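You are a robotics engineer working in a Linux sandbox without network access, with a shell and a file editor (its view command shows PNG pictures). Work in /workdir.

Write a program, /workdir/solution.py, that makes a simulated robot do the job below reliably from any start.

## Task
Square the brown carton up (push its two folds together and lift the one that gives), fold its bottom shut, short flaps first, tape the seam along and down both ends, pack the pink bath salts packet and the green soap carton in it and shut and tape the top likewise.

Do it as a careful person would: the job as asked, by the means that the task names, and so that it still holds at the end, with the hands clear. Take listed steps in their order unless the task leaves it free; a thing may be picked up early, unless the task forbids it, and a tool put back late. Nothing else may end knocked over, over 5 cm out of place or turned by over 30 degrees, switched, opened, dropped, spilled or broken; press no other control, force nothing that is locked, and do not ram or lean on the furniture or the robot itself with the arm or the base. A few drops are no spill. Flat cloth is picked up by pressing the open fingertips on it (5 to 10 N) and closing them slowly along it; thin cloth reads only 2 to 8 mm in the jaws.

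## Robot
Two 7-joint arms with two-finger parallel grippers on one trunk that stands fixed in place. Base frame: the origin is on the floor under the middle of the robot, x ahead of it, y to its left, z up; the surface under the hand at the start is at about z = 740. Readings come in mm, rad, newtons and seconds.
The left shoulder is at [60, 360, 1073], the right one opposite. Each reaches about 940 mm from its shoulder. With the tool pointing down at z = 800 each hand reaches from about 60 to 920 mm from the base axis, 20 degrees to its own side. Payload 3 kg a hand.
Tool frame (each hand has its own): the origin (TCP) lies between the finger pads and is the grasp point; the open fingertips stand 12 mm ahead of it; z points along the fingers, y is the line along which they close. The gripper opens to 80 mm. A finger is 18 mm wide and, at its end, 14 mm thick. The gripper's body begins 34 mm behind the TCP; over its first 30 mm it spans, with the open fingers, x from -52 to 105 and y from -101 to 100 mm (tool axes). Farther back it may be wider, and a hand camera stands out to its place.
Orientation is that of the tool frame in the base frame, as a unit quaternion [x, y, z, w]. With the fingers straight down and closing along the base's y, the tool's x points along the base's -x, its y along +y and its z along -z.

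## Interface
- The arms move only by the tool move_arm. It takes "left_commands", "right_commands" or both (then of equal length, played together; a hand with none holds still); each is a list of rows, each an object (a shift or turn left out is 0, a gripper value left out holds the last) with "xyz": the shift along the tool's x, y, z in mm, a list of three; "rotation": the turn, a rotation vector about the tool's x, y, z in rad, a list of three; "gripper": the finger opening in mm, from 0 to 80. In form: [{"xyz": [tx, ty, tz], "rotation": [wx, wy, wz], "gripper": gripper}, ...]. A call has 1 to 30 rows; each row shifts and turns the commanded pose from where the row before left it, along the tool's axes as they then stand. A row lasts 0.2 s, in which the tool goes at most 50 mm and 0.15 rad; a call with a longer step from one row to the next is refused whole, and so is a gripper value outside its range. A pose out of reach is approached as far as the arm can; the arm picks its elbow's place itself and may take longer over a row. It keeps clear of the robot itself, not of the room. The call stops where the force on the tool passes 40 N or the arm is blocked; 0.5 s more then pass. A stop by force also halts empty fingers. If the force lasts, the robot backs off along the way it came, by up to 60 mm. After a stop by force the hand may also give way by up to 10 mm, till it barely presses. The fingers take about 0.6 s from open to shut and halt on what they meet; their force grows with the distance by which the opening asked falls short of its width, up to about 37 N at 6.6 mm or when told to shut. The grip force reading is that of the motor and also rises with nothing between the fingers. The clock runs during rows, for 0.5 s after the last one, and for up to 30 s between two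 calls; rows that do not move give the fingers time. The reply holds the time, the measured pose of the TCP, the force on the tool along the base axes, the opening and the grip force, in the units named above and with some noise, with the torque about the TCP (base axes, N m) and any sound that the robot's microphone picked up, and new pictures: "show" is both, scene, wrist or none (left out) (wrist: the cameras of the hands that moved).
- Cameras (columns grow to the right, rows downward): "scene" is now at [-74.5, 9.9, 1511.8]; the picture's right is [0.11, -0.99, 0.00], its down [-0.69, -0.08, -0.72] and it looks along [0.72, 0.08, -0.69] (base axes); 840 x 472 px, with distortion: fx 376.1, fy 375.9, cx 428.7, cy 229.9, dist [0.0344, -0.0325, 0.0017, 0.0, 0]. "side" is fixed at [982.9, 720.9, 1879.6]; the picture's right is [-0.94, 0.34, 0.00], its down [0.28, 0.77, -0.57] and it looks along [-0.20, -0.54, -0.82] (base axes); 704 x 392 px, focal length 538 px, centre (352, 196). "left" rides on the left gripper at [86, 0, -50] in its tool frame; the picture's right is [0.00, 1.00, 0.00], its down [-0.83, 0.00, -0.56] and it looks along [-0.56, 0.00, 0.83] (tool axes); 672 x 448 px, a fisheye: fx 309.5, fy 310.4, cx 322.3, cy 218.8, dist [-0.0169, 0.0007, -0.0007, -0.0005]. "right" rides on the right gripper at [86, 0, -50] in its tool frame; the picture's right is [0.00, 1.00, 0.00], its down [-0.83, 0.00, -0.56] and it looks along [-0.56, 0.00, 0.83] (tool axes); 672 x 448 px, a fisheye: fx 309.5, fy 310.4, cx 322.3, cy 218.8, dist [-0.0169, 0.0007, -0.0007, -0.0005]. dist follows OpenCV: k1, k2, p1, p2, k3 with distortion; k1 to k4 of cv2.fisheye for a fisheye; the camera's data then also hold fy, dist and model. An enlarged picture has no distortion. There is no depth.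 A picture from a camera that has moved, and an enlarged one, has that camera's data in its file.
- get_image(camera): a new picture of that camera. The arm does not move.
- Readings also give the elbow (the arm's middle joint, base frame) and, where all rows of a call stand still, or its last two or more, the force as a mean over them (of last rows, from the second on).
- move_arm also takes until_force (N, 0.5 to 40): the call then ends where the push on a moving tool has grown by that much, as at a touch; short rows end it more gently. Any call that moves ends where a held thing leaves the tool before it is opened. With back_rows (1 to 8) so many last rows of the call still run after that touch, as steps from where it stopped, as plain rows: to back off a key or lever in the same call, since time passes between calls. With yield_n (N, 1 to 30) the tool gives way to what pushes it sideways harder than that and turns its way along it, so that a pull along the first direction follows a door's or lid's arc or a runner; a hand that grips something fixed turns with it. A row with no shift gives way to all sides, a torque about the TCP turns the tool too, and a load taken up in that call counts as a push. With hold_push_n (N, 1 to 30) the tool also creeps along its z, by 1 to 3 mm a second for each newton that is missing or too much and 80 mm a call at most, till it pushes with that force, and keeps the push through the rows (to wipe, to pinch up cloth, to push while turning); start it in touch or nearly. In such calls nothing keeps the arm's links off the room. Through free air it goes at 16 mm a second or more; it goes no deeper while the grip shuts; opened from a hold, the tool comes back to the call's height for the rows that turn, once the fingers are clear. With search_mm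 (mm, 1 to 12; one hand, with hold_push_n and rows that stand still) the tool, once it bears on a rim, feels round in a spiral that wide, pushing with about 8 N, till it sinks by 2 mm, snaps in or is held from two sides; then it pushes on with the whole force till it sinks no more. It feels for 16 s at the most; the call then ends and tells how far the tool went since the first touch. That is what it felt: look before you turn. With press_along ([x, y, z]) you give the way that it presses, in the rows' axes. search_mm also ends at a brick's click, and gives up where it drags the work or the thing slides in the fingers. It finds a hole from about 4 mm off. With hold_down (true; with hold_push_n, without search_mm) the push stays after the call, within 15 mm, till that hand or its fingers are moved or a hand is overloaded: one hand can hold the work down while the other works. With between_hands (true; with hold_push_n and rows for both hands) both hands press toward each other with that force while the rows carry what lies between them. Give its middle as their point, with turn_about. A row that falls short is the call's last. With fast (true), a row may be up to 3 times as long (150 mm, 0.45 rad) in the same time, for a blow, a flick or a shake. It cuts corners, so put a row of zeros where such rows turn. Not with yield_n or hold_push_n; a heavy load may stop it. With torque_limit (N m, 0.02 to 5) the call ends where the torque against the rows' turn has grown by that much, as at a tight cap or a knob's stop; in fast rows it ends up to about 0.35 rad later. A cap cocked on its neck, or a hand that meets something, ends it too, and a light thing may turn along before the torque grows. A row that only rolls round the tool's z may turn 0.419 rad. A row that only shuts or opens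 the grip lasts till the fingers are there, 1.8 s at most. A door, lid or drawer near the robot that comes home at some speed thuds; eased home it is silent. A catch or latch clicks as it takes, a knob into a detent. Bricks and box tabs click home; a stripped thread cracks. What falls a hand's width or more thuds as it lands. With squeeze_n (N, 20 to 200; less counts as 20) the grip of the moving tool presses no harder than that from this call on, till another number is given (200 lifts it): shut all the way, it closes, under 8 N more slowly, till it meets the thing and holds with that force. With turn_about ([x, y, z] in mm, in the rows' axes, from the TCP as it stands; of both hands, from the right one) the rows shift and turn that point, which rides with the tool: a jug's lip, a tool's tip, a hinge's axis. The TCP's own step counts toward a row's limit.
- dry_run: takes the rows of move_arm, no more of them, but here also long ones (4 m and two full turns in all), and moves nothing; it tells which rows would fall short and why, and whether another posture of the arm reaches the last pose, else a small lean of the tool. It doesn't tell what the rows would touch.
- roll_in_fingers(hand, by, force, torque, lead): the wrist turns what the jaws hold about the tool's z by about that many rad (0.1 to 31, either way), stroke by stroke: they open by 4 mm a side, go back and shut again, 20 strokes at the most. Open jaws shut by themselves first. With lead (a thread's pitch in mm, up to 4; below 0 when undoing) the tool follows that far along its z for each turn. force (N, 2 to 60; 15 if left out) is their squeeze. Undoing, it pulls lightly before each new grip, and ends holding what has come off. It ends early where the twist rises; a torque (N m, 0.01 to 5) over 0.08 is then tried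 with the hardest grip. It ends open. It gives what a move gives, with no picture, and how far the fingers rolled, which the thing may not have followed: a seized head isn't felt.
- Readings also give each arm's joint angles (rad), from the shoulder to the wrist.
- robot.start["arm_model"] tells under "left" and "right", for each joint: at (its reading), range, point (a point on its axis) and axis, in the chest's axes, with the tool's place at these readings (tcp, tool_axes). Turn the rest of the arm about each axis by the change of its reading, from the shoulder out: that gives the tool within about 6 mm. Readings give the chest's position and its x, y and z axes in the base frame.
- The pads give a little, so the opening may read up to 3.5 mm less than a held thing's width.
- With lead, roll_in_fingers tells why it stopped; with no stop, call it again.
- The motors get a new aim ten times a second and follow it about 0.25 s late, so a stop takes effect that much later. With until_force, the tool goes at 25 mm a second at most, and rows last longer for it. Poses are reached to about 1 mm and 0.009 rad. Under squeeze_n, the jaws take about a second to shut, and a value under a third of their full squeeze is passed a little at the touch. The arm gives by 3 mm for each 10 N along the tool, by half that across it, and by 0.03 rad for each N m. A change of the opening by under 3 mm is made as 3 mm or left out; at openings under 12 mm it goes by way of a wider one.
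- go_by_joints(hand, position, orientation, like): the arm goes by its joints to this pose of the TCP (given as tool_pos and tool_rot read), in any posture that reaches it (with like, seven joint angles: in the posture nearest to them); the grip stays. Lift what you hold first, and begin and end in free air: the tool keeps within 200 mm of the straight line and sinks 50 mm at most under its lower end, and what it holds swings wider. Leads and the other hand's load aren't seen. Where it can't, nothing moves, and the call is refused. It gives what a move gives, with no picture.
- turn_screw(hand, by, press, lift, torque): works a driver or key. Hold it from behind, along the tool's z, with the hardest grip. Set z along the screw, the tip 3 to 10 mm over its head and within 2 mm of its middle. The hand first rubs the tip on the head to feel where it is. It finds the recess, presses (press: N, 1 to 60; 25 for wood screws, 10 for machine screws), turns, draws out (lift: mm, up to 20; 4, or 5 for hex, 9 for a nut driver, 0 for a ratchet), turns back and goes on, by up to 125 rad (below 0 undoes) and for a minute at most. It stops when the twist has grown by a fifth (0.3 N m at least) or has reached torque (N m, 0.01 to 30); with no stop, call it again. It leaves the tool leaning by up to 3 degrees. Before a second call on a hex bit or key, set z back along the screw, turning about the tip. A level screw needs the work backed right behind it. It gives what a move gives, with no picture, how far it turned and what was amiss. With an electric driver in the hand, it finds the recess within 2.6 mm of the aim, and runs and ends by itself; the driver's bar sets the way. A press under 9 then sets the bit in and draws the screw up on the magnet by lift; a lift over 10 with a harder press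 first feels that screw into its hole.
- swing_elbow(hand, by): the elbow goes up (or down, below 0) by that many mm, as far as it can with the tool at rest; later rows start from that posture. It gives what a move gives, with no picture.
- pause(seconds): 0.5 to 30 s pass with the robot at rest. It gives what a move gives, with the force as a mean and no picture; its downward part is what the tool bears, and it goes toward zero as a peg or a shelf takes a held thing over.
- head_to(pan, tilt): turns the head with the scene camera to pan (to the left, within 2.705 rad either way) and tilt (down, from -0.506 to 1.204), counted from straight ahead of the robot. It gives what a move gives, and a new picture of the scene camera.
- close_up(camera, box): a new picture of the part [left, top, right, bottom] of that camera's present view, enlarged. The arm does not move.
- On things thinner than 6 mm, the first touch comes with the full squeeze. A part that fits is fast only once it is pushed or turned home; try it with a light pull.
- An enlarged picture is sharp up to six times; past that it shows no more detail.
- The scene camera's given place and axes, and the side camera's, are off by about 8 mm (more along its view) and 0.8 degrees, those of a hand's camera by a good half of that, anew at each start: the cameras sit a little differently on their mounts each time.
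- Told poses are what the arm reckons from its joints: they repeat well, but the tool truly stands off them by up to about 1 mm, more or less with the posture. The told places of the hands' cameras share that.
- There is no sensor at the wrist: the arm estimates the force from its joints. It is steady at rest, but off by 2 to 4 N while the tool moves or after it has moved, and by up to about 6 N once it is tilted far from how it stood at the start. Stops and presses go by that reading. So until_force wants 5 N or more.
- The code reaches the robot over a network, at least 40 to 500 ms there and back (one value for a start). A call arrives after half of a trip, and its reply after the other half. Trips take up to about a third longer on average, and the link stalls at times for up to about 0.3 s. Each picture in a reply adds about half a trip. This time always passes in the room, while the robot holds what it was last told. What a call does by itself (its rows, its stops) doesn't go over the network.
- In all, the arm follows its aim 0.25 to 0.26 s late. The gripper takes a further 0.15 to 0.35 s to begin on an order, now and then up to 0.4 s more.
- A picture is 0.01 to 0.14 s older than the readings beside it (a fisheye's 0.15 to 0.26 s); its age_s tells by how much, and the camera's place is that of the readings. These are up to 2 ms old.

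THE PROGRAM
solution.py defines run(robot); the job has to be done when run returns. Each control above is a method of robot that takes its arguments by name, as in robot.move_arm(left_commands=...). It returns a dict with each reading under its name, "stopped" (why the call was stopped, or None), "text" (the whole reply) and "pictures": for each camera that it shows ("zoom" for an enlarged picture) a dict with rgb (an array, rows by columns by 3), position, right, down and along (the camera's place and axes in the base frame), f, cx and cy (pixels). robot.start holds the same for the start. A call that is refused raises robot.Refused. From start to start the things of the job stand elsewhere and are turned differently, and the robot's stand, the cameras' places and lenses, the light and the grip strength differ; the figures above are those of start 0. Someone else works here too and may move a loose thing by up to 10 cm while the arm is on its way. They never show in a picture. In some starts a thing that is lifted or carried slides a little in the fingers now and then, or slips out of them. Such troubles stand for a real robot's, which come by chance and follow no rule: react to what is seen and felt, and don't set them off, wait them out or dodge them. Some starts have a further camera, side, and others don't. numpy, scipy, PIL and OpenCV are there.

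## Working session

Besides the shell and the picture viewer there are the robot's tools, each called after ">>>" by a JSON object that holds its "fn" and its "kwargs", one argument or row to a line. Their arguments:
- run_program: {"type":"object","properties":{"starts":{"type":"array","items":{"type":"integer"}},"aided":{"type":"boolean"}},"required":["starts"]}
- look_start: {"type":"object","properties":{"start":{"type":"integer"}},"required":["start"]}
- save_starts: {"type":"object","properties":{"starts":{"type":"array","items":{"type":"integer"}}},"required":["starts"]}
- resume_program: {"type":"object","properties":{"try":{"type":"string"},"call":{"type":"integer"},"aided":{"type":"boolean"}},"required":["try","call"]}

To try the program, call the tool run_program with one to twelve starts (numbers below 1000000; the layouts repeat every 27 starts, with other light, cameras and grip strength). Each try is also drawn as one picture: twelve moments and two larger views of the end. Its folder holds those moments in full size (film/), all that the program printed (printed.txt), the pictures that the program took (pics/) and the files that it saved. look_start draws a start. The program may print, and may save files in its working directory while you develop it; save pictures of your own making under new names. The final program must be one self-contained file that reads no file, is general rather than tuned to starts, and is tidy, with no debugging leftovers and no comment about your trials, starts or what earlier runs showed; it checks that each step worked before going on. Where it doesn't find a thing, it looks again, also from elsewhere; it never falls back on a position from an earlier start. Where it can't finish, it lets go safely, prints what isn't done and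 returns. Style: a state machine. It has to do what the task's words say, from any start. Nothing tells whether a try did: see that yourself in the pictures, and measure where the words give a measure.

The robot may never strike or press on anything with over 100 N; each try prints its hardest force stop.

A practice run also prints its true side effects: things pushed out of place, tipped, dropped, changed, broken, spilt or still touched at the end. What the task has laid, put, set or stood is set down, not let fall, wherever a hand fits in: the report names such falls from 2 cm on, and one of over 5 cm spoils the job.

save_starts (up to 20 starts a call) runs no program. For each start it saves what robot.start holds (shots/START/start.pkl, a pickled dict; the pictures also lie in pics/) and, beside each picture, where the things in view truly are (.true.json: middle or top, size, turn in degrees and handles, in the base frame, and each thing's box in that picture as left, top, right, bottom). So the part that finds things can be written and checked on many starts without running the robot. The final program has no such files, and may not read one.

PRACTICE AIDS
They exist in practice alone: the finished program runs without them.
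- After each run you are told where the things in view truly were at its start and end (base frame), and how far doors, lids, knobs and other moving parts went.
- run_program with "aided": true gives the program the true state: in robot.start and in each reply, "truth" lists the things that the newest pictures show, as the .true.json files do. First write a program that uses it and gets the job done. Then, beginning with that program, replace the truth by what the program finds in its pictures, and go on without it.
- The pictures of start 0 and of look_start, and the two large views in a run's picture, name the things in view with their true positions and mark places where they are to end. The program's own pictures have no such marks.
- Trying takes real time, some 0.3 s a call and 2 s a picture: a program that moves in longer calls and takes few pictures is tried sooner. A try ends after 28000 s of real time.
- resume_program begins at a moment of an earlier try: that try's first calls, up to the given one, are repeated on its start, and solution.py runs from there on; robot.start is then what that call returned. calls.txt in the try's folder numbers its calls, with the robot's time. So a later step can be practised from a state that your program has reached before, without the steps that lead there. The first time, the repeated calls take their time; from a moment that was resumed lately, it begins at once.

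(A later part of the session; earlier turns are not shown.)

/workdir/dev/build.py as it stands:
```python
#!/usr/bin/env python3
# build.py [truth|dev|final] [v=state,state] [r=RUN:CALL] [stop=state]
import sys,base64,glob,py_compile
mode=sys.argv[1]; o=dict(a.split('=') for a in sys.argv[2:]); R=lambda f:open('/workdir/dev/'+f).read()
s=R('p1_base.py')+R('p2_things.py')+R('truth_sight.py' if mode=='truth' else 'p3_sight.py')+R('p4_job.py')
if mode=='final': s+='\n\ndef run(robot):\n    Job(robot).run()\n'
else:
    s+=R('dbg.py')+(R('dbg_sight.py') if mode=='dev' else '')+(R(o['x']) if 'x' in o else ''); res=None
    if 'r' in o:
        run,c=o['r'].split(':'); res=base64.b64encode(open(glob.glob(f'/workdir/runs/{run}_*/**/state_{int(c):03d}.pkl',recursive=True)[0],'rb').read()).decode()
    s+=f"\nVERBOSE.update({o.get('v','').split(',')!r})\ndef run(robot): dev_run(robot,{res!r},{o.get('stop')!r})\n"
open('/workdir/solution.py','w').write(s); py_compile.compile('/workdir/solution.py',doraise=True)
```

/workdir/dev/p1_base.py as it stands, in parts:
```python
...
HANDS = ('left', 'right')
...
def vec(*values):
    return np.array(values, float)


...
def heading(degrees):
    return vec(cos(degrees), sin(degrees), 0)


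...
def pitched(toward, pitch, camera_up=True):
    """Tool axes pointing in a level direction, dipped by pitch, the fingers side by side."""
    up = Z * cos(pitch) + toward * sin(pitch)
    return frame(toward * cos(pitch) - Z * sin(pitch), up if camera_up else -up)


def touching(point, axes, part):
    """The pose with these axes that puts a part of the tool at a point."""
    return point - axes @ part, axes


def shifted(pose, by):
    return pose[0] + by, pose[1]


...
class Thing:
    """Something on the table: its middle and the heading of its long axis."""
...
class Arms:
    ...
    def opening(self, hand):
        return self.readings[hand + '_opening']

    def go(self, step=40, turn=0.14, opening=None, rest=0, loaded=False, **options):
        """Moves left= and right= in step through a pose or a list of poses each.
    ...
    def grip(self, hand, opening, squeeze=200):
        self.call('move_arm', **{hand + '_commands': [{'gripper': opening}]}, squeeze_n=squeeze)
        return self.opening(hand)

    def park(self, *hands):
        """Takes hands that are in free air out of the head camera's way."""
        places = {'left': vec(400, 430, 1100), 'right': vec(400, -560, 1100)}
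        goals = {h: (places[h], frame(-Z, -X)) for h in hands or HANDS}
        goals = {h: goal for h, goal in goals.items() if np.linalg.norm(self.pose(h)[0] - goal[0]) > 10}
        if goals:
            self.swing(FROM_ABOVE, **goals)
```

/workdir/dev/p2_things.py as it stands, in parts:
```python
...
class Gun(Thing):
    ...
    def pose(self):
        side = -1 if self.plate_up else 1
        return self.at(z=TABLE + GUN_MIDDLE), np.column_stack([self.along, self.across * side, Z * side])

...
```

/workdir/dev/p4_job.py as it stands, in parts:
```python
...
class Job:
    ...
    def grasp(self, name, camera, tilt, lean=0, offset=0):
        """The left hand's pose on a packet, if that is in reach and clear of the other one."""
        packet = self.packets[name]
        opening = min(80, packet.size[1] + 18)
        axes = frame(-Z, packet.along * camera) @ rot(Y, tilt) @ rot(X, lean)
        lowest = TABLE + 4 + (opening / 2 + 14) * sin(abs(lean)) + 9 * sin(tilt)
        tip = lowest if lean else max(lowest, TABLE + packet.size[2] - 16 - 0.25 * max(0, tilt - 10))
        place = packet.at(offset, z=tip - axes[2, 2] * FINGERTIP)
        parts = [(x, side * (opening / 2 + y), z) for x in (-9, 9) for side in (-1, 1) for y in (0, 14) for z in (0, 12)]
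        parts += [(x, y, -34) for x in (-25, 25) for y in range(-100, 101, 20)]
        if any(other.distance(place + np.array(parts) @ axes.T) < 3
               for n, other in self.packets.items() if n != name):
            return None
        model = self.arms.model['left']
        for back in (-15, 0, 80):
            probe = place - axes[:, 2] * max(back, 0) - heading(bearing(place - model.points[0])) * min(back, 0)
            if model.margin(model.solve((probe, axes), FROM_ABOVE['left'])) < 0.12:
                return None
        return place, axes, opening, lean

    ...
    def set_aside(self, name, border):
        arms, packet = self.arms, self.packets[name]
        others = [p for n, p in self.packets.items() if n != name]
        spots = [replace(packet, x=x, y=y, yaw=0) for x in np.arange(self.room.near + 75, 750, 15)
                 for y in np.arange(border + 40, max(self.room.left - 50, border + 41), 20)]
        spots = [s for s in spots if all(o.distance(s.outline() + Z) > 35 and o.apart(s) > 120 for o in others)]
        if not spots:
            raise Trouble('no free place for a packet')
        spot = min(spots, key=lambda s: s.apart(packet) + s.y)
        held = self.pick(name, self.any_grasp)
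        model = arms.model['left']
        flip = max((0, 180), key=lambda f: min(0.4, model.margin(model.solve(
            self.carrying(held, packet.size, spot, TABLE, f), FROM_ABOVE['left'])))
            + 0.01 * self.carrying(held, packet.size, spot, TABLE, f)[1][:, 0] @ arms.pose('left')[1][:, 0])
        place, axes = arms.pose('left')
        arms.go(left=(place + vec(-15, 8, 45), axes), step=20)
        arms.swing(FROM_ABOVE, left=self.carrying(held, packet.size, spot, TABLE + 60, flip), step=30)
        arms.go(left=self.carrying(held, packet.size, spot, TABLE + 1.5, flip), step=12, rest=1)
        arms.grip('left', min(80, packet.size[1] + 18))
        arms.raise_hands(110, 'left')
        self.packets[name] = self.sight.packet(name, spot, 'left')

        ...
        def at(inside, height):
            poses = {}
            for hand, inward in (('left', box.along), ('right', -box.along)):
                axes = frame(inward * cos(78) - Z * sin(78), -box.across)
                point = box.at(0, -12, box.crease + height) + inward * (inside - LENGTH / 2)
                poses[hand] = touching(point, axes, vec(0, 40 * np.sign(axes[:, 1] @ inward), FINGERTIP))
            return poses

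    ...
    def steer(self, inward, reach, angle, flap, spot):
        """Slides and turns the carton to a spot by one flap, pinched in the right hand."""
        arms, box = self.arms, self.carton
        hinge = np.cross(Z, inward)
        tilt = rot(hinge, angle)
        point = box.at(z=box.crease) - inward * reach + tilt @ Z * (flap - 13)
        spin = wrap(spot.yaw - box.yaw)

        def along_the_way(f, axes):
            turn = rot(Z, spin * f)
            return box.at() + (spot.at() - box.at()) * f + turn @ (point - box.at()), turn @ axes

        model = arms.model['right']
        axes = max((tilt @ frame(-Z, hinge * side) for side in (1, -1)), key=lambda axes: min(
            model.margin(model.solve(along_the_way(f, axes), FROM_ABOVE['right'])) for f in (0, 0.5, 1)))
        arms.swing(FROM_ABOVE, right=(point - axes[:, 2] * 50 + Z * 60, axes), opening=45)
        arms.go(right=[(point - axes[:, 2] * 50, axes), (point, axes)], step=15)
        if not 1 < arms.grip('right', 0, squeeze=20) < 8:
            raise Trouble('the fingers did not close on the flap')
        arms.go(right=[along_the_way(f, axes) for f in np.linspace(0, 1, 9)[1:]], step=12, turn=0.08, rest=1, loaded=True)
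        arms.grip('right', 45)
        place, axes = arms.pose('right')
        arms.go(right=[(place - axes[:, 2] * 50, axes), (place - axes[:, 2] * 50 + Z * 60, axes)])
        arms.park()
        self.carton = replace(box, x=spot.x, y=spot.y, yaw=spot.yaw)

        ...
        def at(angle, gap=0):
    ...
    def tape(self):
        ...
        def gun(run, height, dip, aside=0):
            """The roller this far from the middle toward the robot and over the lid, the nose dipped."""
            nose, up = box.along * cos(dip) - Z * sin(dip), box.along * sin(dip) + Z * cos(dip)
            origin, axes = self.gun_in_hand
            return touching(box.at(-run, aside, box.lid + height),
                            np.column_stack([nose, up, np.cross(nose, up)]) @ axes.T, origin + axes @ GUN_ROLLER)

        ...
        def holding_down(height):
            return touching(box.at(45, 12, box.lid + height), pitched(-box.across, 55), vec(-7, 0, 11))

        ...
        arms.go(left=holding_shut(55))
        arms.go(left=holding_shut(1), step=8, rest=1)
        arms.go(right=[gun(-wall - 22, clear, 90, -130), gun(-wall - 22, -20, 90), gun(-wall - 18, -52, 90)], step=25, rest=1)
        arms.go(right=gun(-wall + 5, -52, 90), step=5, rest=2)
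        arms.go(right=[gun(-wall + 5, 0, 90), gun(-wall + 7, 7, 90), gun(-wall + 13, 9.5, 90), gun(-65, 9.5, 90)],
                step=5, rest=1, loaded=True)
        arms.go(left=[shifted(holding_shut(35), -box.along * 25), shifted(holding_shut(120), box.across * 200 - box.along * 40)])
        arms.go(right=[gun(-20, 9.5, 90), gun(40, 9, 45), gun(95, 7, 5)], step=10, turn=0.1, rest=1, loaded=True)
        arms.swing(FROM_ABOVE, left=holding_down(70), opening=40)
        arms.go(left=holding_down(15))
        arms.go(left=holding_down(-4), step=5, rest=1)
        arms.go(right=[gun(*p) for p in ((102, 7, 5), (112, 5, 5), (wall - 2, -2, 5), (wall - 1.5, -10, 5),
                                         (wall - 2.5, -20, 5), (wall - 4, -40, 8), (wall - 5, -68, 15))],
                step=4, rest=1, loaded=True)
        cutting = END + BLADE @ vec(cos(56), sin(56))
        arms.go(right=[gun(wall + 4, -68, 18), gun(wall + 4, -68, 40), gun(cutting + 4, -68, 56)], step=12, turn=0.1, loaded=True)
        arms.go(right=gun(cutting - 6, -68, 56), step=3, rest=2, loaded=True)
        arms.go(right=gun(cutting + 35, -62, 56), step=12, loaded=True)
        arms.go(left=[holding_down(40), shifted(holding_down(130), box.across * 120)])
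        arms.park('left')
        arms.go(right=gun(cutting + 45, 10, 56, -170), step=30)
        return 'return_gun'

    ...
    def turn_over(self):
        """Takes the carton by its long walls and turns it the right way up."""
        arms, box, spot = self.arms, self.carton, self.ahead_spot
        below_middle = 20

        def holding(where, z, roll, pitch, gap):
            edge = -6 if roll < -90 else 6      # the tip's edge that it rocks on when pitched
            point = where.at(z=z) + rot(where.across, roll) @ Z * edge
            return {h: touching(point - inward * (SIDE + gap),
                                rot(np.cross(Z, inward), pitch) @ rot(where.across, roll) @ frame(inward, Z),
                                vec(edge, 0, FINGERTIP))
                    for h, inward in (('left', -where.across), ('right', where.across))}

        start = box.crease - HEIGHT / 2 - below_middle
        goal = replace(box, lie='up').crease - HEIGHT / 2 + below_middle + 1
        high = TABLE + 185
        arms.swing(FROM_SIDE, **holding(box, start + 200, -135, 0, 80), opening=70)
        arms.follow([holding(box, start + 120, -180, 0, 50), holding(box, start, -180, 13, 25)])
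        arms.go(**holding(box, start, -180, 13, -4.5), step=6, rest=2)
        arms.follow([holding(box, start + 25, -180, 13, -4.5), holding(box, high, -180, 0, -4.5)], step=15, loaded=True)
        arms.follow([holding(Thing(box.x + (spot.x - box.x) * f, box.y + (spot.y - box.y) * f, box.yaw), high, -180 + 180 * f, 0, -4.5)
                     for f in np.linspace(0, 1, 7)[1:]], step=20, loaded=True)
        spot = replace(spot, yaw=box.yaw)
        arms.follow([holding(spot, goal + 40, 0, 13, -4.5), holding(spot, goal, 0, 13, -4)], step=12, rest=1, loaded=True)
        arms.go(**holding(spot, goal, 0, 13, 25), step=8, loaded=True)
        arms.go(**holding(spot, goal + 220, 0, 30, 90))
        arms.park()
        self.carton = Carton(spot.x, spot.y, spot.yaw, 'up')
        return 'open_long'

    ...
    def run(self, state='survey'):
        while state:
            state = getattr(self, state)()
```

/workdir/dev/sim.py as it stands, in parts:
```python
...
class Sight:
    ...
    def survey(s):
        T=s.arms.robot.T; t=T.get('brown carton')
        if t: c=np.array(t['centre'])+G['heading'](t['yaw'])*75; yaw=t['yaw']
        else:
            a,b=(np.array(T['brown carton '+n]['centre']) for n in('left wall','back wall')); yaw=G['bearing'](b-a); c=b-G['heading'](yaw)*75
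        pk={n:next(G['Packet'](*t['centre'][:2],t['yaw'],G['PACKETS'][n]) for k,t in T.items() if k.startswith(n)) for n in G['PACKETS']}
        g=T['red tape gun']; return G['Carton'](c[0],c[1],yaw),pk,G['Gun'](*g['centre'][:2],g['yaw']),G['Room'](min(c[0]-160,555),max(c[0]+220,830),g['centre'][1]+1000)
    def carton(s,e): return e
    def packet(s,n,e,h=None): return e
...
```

```bash
cd /workdir/dev; python3 - <<'E'
s=open('p4_job.py').read()
s=s.replace("shifted(holding_down(130), box.across * 120)])","shifted(holding_down(110), box.across * 100 - box.along * 100)])")
s=s.replace("arms.go(right=gun(cutting + 45, 10, 56, -170), step=30)","arms.go(right=[gun(cutting + 30, 25, 60, -20), gun(40, clear, 75, -220)], step=30)")
open('p4_job.py','w').write(s)
s=open('sim.py').read()
s=s.replace("g=T['red tape gun'];","g=T.get('red tape gun',{'centre':c+[40,-330,0],'yaw':10});")
s=s.replace("pk={n:next(G['Packet'](*t['centre'][:2],t['yaw'],G['PACKETS'][n]) for k,t in T.items() if k.startswith(n)) for n in G['PACKETS']}","pk={n:next(G['Packet'](*t['centre'][:2],t['yaw'],G['PACKETS'][n]) for k,t in T.items() if k.startswith(n)) for n in G['PACKETS']}")
open('sim.py','w').write(s)
E
./build.py truth v=place_flat,tape,pack,fold_long; (python3 sim.py $(seq 0 13) > /tmp/a 2>&1 & python3 sim.py $(seq 14 26) > /tmp/b 2>&1; wait); cat /tmp/a /tmp/b | cut -c1-260
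```

```text
0 calls 204 t532 moved 2 
1 calls 204 t533 moved 2 
2 calls 204 t540 moved 2 
3 calls 204 t532 moved 2 
4 calls 204 t537 moved 2 
5 calls 205 t542 moved 2 
6 calls 204 t527 moved 2 
7 calls 85 t216 moved 2 TROUBLE the left hand cannot reach its aim #1514 [-0.1  0.3  0.5  2.  -0.5  0.3  0.4] [-0.1  0.   0.5  2.7  2.4  1.3 -1.2]
8 calls 86 t229 moved 2 TROUBLE the left hand cannot reach its aim #1600 [-0.1  0.3  0.5  2.  -0.5  0.3  0.4] [-0.1  0.1  0.6  2.7  2.3  1.3 -1.2]
9 calls 12 t22 moved 1 TROUBLE no free place for a packet #1612 [ 0.2  0.4  0.1  2.1 -0.   0.7  0.3] [-0.3 -0.5 -0.2  2.5 -0.1  1.2 -0.4]
10 calls 204 t533 moved 2 
11 calls 204 t532 moved 2 
12 calls 204 t529 moved 2 
13 calls 204 t533 moved 2 
14 calls 204 t530 moved 2 
15 calls 204 t527 moved 2  | clear_space left 0.04 #2 [485.  67. 938.] j7
16 calls 204 t528 moved 2 
17 calls 204 t528 moved 2 
18 calls 204 t529 moved 2 
19 calls 204 t528 moved 2 
20 calls 204 t527 moved 2 
21 calls 204 t541 moved 2 
22 calls 204 t533 moved 2 
23 calls 193 t514 moved 1 
24 calls 204 t535 moved 2 
25 calls 204 t537 moved 2 
26 calls 85 t217 moved 2 TROUBLE the left hand cannot reach its aim #2522 [-0.1  0.3  0.5  2.  -0.5  0.3  0.4] [-0.1  0.1  0.5  2.7  2.3  1.3 -1.2]
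```

```bash
cd /workdir/dev; python3 - <<'E'
s=open('p4_job.py').read()
s=s.replace("return touching(box.at(45, 12, box.lid + height), pitched(-box.across, 55), vec(-7, 0, 11))","return touching(box.at(45, 8, box.lid + height), pitched(heading(box.yaw - 75), 50), vec(-7, 0, 11))")
s=s.replace("left=holding_down(70)","left=holding_down(55)")
s=s.replace("for x in np.arange(self.room.near + 75, 750, 15)","for x in np.arange(self.room.near + 75, 790, 145)")
s=s.replace("FROM_ABOVE['left'])) < 0.12","FROM_ABOVE['left'])) < 0.2")
open('p4_job.py','w').write(s)
E
./build.py truth v=place_flat,tape,pack,fold_long; python3 sim.py 7 8 9 15 26 2 13| cut -c1-260
```

```text
7 calls 134 t344 moved 2 TROUBLE the left hand cannot reach its aim #134 [ 0.3  0.8 -0.1  1.   0.1  1.4  0.2] [-0.  -0.6 -0.5  2.5 -0.3  1.2 -0.3]
8 calls 135 t358 moved 2 TROUBLE the left hand cannot reach its aim #269 [ 0.3  0.9 -0.1  1.   0.1  1.5  0.2] [-0.  -0.6 -0.5  2.5 -0.3  1.2 -0.3]
9 calls 134 t350 moved 2 TROUBLE the left hand cannot reach its aim #403 [ 0.3  0.9 -0.1  1.   0.1  1.5  0.2] [-0.  -0.6 -0.5  2.5 -0.3  1.2 -0.3]
15 calls 204 t529 moved 2  | clear_space left 0.04 #2 [485.  67. 938.] j7
26 calls 134 t345 moved 2 TROUBLE the left hand cannot reach its aim #741 [ 0.3  0.9 -0.1  1.   0.1  1.5  0.2] [-0.  -0.6 -0.5  2.5 -0.3  1.2 -0.3]
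2 calls 204 t541 moved 2 
13 calls 204 t533 moved 2 
```

>>> {"fn": "run_program", "kwargs": {
  "starts": [2],
  "aided": true
}}

```text
start 2: the program ran to its end; ended at 19 s after 9 calls; force stops 0; side effects: none; picture: runs/037_start2/film.png
truly, at the start (base frame, mm): brown carton middle [705.0, -175.0, 742.0], turned -90.0 degrees; pink bath salts packet middle [881.0, 32.0, 761.0], turned -58.0 degrees; brown carton inside top [660.0, -175.0, 818.0], turned -90.0 degrees; green soap carton middle [578.0, 64.0, 756.0], turned 20.0 degrees; brown carton back bottom flap middle [616.0, -325.0, 751.0], turned to 0.0 degrees (shut 90.0, open 0.0); brown carton right bottom flap middle [620.0, -355.0, 744.0], turned to -0.0 degrees (shut 90.0, open 0.0); brown carton back wall middle [705.0, -325.0, 751.0], turned to 178.0 degrees (shut 90.0, open 0.0); brown carton front bottom flap middle [616.0, -175.0, 742.0], turned to 0.0 degrees (shut 90.0, open 0.0); brown carton back top flap middle [794.0, -325.0, 751.0], turned to 0.0 degrees (shut 90.0, open 0.0); brown carton left bottom flap middle [620.0, -145.0, 748.0], turned to 0.0 degrees (shut 90.0, open 0.0); brown carton left wall middle [705.0, -145.0, 748.0], turned to 2.0 degrees (shut 90.0, open 0.0); brown carton front top flap middle [794.0, -175.0, 742.0], turned to 0.0 degrees (shut 90.0, open 0.0); brown carton left top flap middle [790.0, -145.0, 748.0], turned to 0.0 degrees (shut 90.0, open 0.0); red tape gun middle [744.0, -586.0, 769.0], turned 10.0 degrees
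truly, at the end (base frame, mm): brown carton middle [705.0, -175.0, 742.0], turned -90.0 degrees; pink bath salts packet middle [881.0, 32.0, 761.0], turned -58.0 degrees; brown carton inside top [660.0, -175.0, 818.0], turned -90.0 degrees; green soap carton middle [640.0, 82.0, 756.0], turned 20.0 degrees; brown carton left bottom flap middle [620.0, -145.0, 748.0], turned to 0.0 degrees (shut 90.0, open 0.0); brown carton front bottom flap middle [616.0, -175.0, 742.0], turned to 0.0 degrees (shut 90.0, open 0.0); brown carton left wall middle [705.0, -145.0, 748.0], turned to 2.0 degrees (shut 90.0, open 0.0); brown carton left top flap middle [790.0, -145.0, 748.0], turned to 0.0 degrees (shut 90.0, open 0.0); brown carton front top flap middle [794.0, -175.0, 742.0], turned to 0.0 degrees (shut 90.0, open 0.0); brown carton back bottom flap middle [616.0, -325.0, 751.0], turned to 0.0 degrees (shut 90.0, open 0.0); brown carton back wall middle [705.0, -325.0, 751.0], turned to 178.0 degrees (shut 90.0, open 0.0); brown carton right bottom flap middle [620.0, -355.0, 744.0], turned to -0.0 degrees (shut 90.0, open 0.0); brown carton back top flap middle [794.0, -325.0, 751.0], turned to 0.0 degrees (shut 90.0, open 0.0)
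truly, parts that move: brown carton back bottom flap turns from 90 (shut) to 0 (open) degrees: 0 at the start, 0 to 0 on the way, 0 at the end; brown carton right bottom flap turns from 90 (shut) to 0 (open) degrees: -0 at the start, -0 to -0 on the way, -0 at the end; brown carton back wall turns from 90 (shut) to 0 (open) degrees: 178 at the start, 178 to 178 on the way, 178 at the end; brown carton front bottom flap turns from 90 (shut) to 0 (open) degrees: 0 at the start, 0 to 0 on the way, 0 at the end; brown carton back top flap turns from 90 (shut) to 0 (open) degrees: 0 at the start, 0 to 0 on the way, 0 at the end; brown carton left bottom flap turns from 90 (shut) to 0 (open) degrees: 0 at the start, 0 to 0 on the way, 0 at the end; brown carton left wall turns from 90 (shut) to 0 (open) degrees: 2 at the start, 2 to 2 on the way, 2 at the end; brown carton front top flap turns from 90 (shut) to 0 (open) degrees: 0 at the start, 0 to 0 on the way, 0 at the end
survey #0 t0 clear_space #3 t4 TROUBLE the fingers did not close on the green packet #9 [ 0.3  0.7  0.2  2.  -0.2  0.5  1. ] [-0.2 -0.5 -0.3  2.5 -0.2  1.2 -0.4]
```

```bash
cd /workdir; cat runs/037_start2/calls.txt; ls runs/037_start2 runs/037_start2/pics; python3 - <<'E'
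import pickle,glob
for f in sorted(glob.glob('runs/037_start2/**/look*.pkl',recursive=True)):
    d=pickle.load(open(f,'rb')); print(f,d['readings']['left_tool_pos'],{n:t['centre'] for n,t in d['truth'].items() if 'green' in n})
E
```

```text
1 2.8 s move_arm
2 4.2 s head_to
3 4.7 s get_image
4 8.7 s move_arm
5 10.7 s move_arm
6 11.2 s get_image
7 12.7 s move_arm
8 14.9 s move_arm
9 18.8 s move_arm
runs/037_start2:
calls.txt
film
film.png
look_006.pkl
pics
printed.txt
solution.py
state_000.pkl
state_003.pkl

runs/037_start2/pics:
000_left.json
000_left.png
000_right.json
000_right.png
000_scene.json
000_scene.png
000_side.json
000_side.png
002_scene.json
002_scene.png
003_scene.json
003_scene.png
007_left.json
007_left.png
runs/037_start2/look_006.pkl [577.6, 63.9, 848.0] {'green soap carton': [578.0, 64.0, 756.0]}
```

View /workdir/runs/037_start2/film.png

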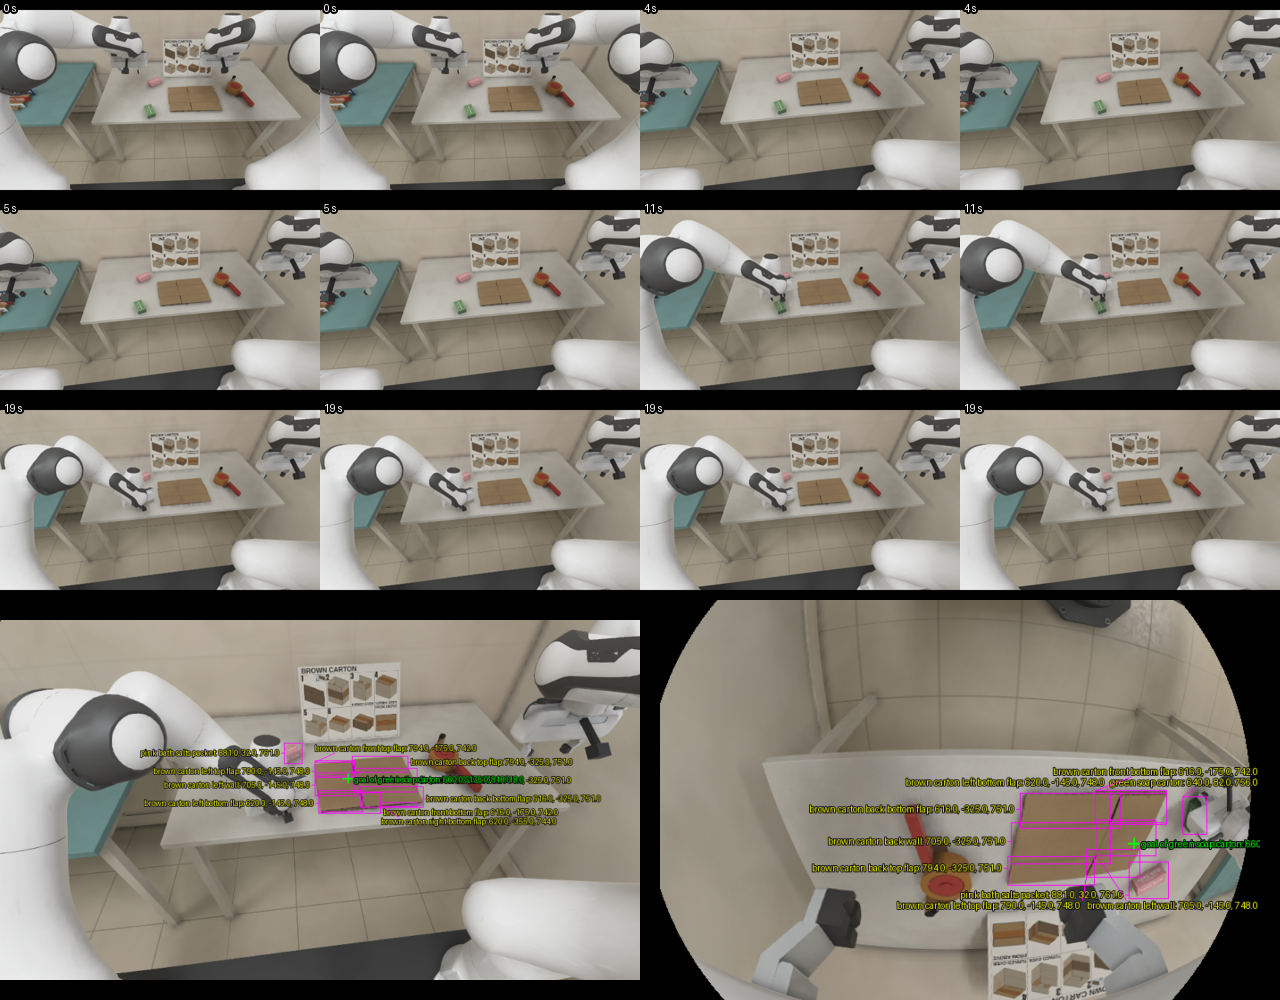

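```bash
cd /workdir/dev; python3 - <<'E'
s=open('p4_job.py').read()
s=s.replace('''        while state:
            state = getattr(self, state)()
''','''        failures = {}
        while state:
            try:
                state = getattr(self, state)()
            except Trouble as trouble:
                failures[state] = failures.get(state, 0) + 1
                print(f'{state}: {trouble}')
                if failures[state] > 2 or state not in ('clear_space', 'take_gun', 'pack'):
                    raise
                self.recover()

    def recover(self):
        arms = self.arms
        for hand in HANDS:
            place, axes = arms.pose(hand)
            if place[2] < 1050:
                arms.grip(hand, max(70, arms.opening(hand)))
                arms.go(**{hand: [(place - axes[:, 2] * 40, axes), (vec(*(place - axes[:, 2] * 40)[:2], 1050), axes)]}, step=25)
        arms.park()
        self.packets = {name: self.sight.packet(name, packet) for name, packet in self.packets.items()}
''')
s=s.replace("arms, box, spot = self.arms, self.carton, self.ahead_spot\n        below_middle","arms, box = self.arms, self.carton\n        spot = Thing(max(self.room.near + 130, self.across_spot.x), self.ahead_spot.y, box.yaw)\n        below_middle")
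s=s.replace("        spot = replace(spot, yaw=box.yaw)\n","")
open('p4_job.py','w').write(s)
E
./build.py truth v=place_flat,tape,fold_long; python3 sim.py 7 8 9 26 2 0| cut -c1-260
```

```text
7 calls 154 t380 moved 2 TROUBLE the left hand cannot reach its aim #154 [ 0.2  0.8 -0.   1.   0.1  1.4  0.2] [-0.  -0.6 -0.5  2.5 -0.3  1.2 -0.3]
8 calls 155 t394 moved 2 TROUBLE the left hand cannot reach its aim #309 [ 0.2  0.9 -0.   1.   0.   1.5  0.2] [-0.  -0.6 -0.5  2.5 -0.3  1.2 -0.3]
9 calls 154 t385 moved 2 TROUBLE the left hand cannot reach its aim #463 [0.2 0.9 0.  1.  0.  1.5 0.2] [-0.  -0.6 -0.5  2.5 -0.3  1.2 -0.3]
26 calls 154 t381 moved 2 TROUBLE the left hand cannot reach its aim #617 [0.2 0.9 0.  1.  0.  1.5 0.2] [-0.  -0.6 -0.5  2.5 -0.3  1.2 -0.3]
2 calls 204 t541 moved 2 
0 calls 204 t532 moved 2 
```

>>> {"fn": "run_program", "kwargs": {
  "starts": [2],
  "aided": true
}}

```text
start 2: the program ran to its end; ended at 113 s after 46 calls; force stops 0; side effects: packed salts is still touched; picture: runs/038_start2/film.png
truly, at the start (base frame, mm): brown carton middle [705.0, -175.0, 742.0], turned -90.0 degrees; pink bath salts packet middle [881.0, 32.0, 761.0], turned -58.0 degrees; brown carton inside top [660.0, -175.0, 818.0], turned -90.0 degrees; green soap carton middle [578.0, 64.0, 756.0], turned 20.0 degrees; brown carton back bottom flap middle [616.0, -325.0, 751.0], turned to 0.0 degrees (shut 90.0, open 0.0); brown carton right bottom flap middle [620.0, -355.0, 744.0], turned to -0.0 degrees (shut 90.0, open 0.0); brown carton back wall middle [705.0, -325.0, 751.0], turned to 178.0 degrees (shut 90.0, open 0.0); brown carton front bottom flap middle [616.0, -175.0, 742.0], turned to 0.0 degrees (shut 90.0, open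 0.0); brown carton back top flap middle [794.0, -325.0, 751.0], turned to 0.0 degrees (shut 90.0, open 0.0); brown carton left bottom flap middle [620.0, -145.0, 748.0], turned to 0.0 degrees (shut 90.0, open 0.0); brown carton left wall middle [705.0, -145.0, 748.0], turned to 2.0 degrees (shut 90.0, open 0.0); brown carton front top flap middle [794.0, -175.0, 742.0], turned to 0.0 degrees (shut 90.0, open 0.0); brown carton left top flap middle [790.0, -145.0, 748.0], turned to 0.0 degrees (shut 90.0, open 0.0); red tape gun middle [744.0, -586.0, 769.0], turned 10.0 degrees
truly, at the end (base frame, mm): brown carton middle [705.0, -175.0, 742.0], turned -90.0 degrees; pink bath salts packet middle [889.0, 37.0, 761.0], turned -54.0 degrees; brown carton inside top [660.0, -175.0, 818.0], turned -90.0 degrees; green soap carton middle [606.0, 190.0, 756.0], turned 0.0 degrees; brown carton left top flap middle [790.0, -145.0, 748.0], turned to 0.0 degrees (shut 90.0, open 0.0); brown carton front top flap middle [794.0, -175.0, 742.0], turned to 0.0 degrees (shut 90.0, open 0.0); brown carton left wall middle [705.0, -145.0, 748.0], turned to 2.0 degrees (shut 90.0, open 0.0); brown carton left bottom flap middle [620.0, -145.0, 748.0], turned to 0.0 degrees (shut 90.0, open 0.0); brown carton front bottom flap middle [616.0, -175.0, 742.0], turned to 0.0 degrees (shut 90.0, open 0.0); carton leaflet middle [1069.0, -250.0, 873.0], turned -90.0 degrees; brown carton back top flap middle [794.0, -325.0, 751.0], turned to 0.0 degrees (shut 90.0, open 0.0); brown carton back wall middle [705.0, -325.0, 751.0], turned to 178.0 degrees (shut 90.0, open 0.0)
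truly, parts that move: brown carton back bottom flap turns from 90 (shut) to 0 (open) degrees: 0 at the start, 0 to 0 on the way, 0 at the end; brown carton right bottom flap turns from 90 (shut) to 0 (open) degrees: -0 at the start, -0 to -0 on the way, -0 at the end; brown carton back wall turns from 90 (shut) to 0 (open) degrees: 178 at the start, 178 to 178 on the way, 178 at the end; brown carton front bottom flap turns from 90 (shut) to 0 (open) degrees: 0 at the start, 0 to 0 on the way, 0 at the end; brown carton back top flap turns from 90 (shut) to 0 (open) degrees: 0 at the start, 0 to 0 on the way, 0 at the end; brown carton left bottom flap turns from 90 (shut) to 0 (open) degrees: 0 at the start, 0 to 0 on the way, 0 at the end; brown carton left wall turns from 90 (shut) to 0 (open) degrees: 2 at the start, 2 to 2 on the way, 2 at the end; brown carton front top flap turns from 90 (shut) to 0 (open) degrees: 0 at the start, 0 to 0 on the way, 0 at the end
survey #0 t0 clear_space #3 t5 clear_space #16 t28 clear_space: the fingers did not close on the pink packet
recover #22 t47 clear_space #28 t60 clear_space: the fingers did not close on the pink packet
recover #34 t80 clear_space #40 t94 clear_space: the fingers did not close on the pink packet
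TROUBLE the fingers did not close on the pink packet #46 [ 0.1  1.5  0.5  0.8 -1.2  0.2 -3. ] [-0.2 -0.5 -0.3  2.5 -0.2  1.2 -0.4]
```

```bash
cd /workdir; python3 - <<'E'
import pickle,glob,cv2,numpy as np
from scipy.spatial.transform import Rotation as R
for f in sorted(glob.glob('runs/038_start2/look*.pkl')):
    d=pickle.load(open(f,'rb')); r=d['readings']; print(f[-7:],r['left_tool_pos'],r['left_opening'],R.from_quat(r['left_tool_rot']).as_matrix().T.round(2).tolist(),{n[:4]:(t['centre'],t['yaw']) for n,t in d['truth'].items() if 'pink' in n})
im=cv2.imread('runs/038_start2/film.png'); print(im.shape); cv2.imwrite('/tmp/m.png',im[600:])
E
```

```text
006.pkl [578.1, 64.3, 848.0] 72.0 [[-0.94, -0.34, 0.0], [-0.34, 0.94, -0.0], [-0.0, -0.0, -1.0]] {'pink': ([881.0, 32.0, 761.0], -58.0)}
016.pkl [605.1, 190.6, 878.4] 71.8 [[-1.0, 0.0, 0.0], [0.0, 1.0, 0.0], [0.0, 0.0, -1.0]] {'pink': ([881.0, 32.0, 761.0], -58.0)}
019.pkl [818.2, 69.4, 834.5] 68.9 [[0.41, -0.65, 0.64], [-0.64, -0.71, -0.31], [0.66, -0.28, -0.7]] {'pink': ([881.0, 32.0, 761.0], -58.0)}
027.pkl [399.9, 429.0, 1098.8] 69.7 [[-1.0, 0.0, -0.0], [-0.0, 1.0, 0.0], [0.0, 0.0, -1.0]] {'pink': ([884.0, 34.0, 761.0], -57.0)}
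028.pkl [399.9, 429.0, 1098.8] 69.7 [[-1.0, 0.0, -0.0], [-0.0, 1.0, 0.0], [0.0, 0.0, -1.0]] {'pink': ([884.0, 34.0, 761.0], -57.0)}
031.pkl [821.7, 70.7, 835.2] 69.7 [[0.42, -0.64, 0.65], [-0.62, -0.72, -0.3], [0.66, -0.28, -0.7]] {'pink': ([884.0, 34.0, 761.0], -57.0)}
039.pkl [399.4, 427.2, 1100.7] 69.9 [[-1.0, -0.0, -0.01], [-0.0, 1.0, 0.01], [0.01, 0.01, -1.0]] {'pink': ([887.0, 36.0, 761.0], -56.0)}
040.pkl [399.4, 427.2, 1100.7] 69.9 [[-1.0, -0.0, -0.01], [-0.0, 1.0, 0.01], [0.01, 0.01, -1.0]] {'pink': ([887.0, 36.0, 761.0], -56.0)}
043.pkl [823.5, 70.3, 834.8] 69.9 [[0.43, -0.64, 0.64], [-0.61, -0.73, -0.31], [0.66, -0.26, -0.7]] {'pink': ([887.0, 36.0, 761.0], -56.0)}
(1000, 1280, 3)
```

View /tmp/m.png

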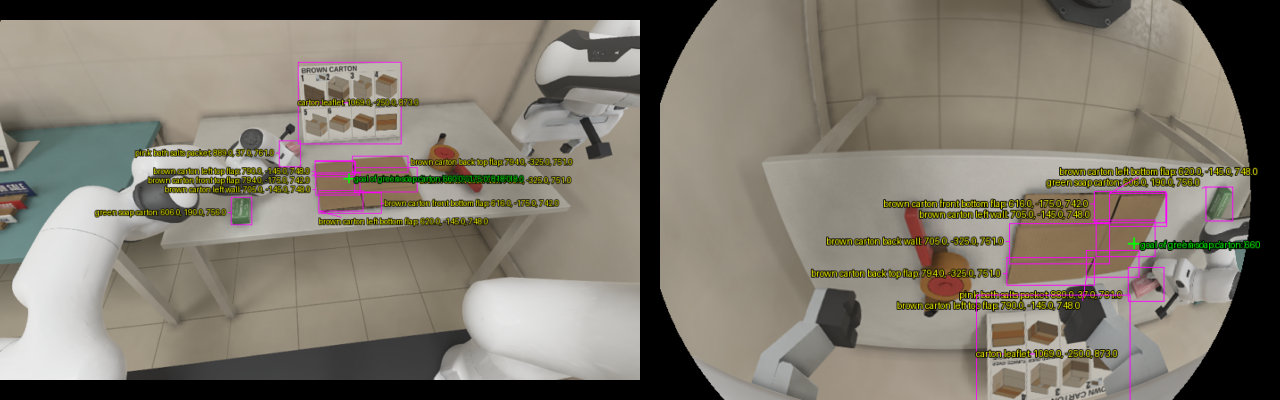

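```bash
cd /workdir; ls; ls dev; wc -l dev/p*.py
```

```text
__pycache__
dev
pics
runs
shots
solution.py
start0
build.py
dbg.py
e1.py
e10.py
e11.py
e12.py
e13.py
e14.py
e15.py
e16.py
e17.py
e18.py
e19.py
e2.py
e20.py
e21.py
e3.py
e4.py
e5.py
e6.py
e7.py
e8.py
e9.py
kin.py
lay.py
lib.py
mk.sh
mont.py
off.py
p1_base.py
p2_things.py
p4_job.py
sim.py
t1.py
truth_sight.py
  272 dev/p1_base.py
   61 dev/p2_things.py
  510 dev/p4_job.py
  843 total
```

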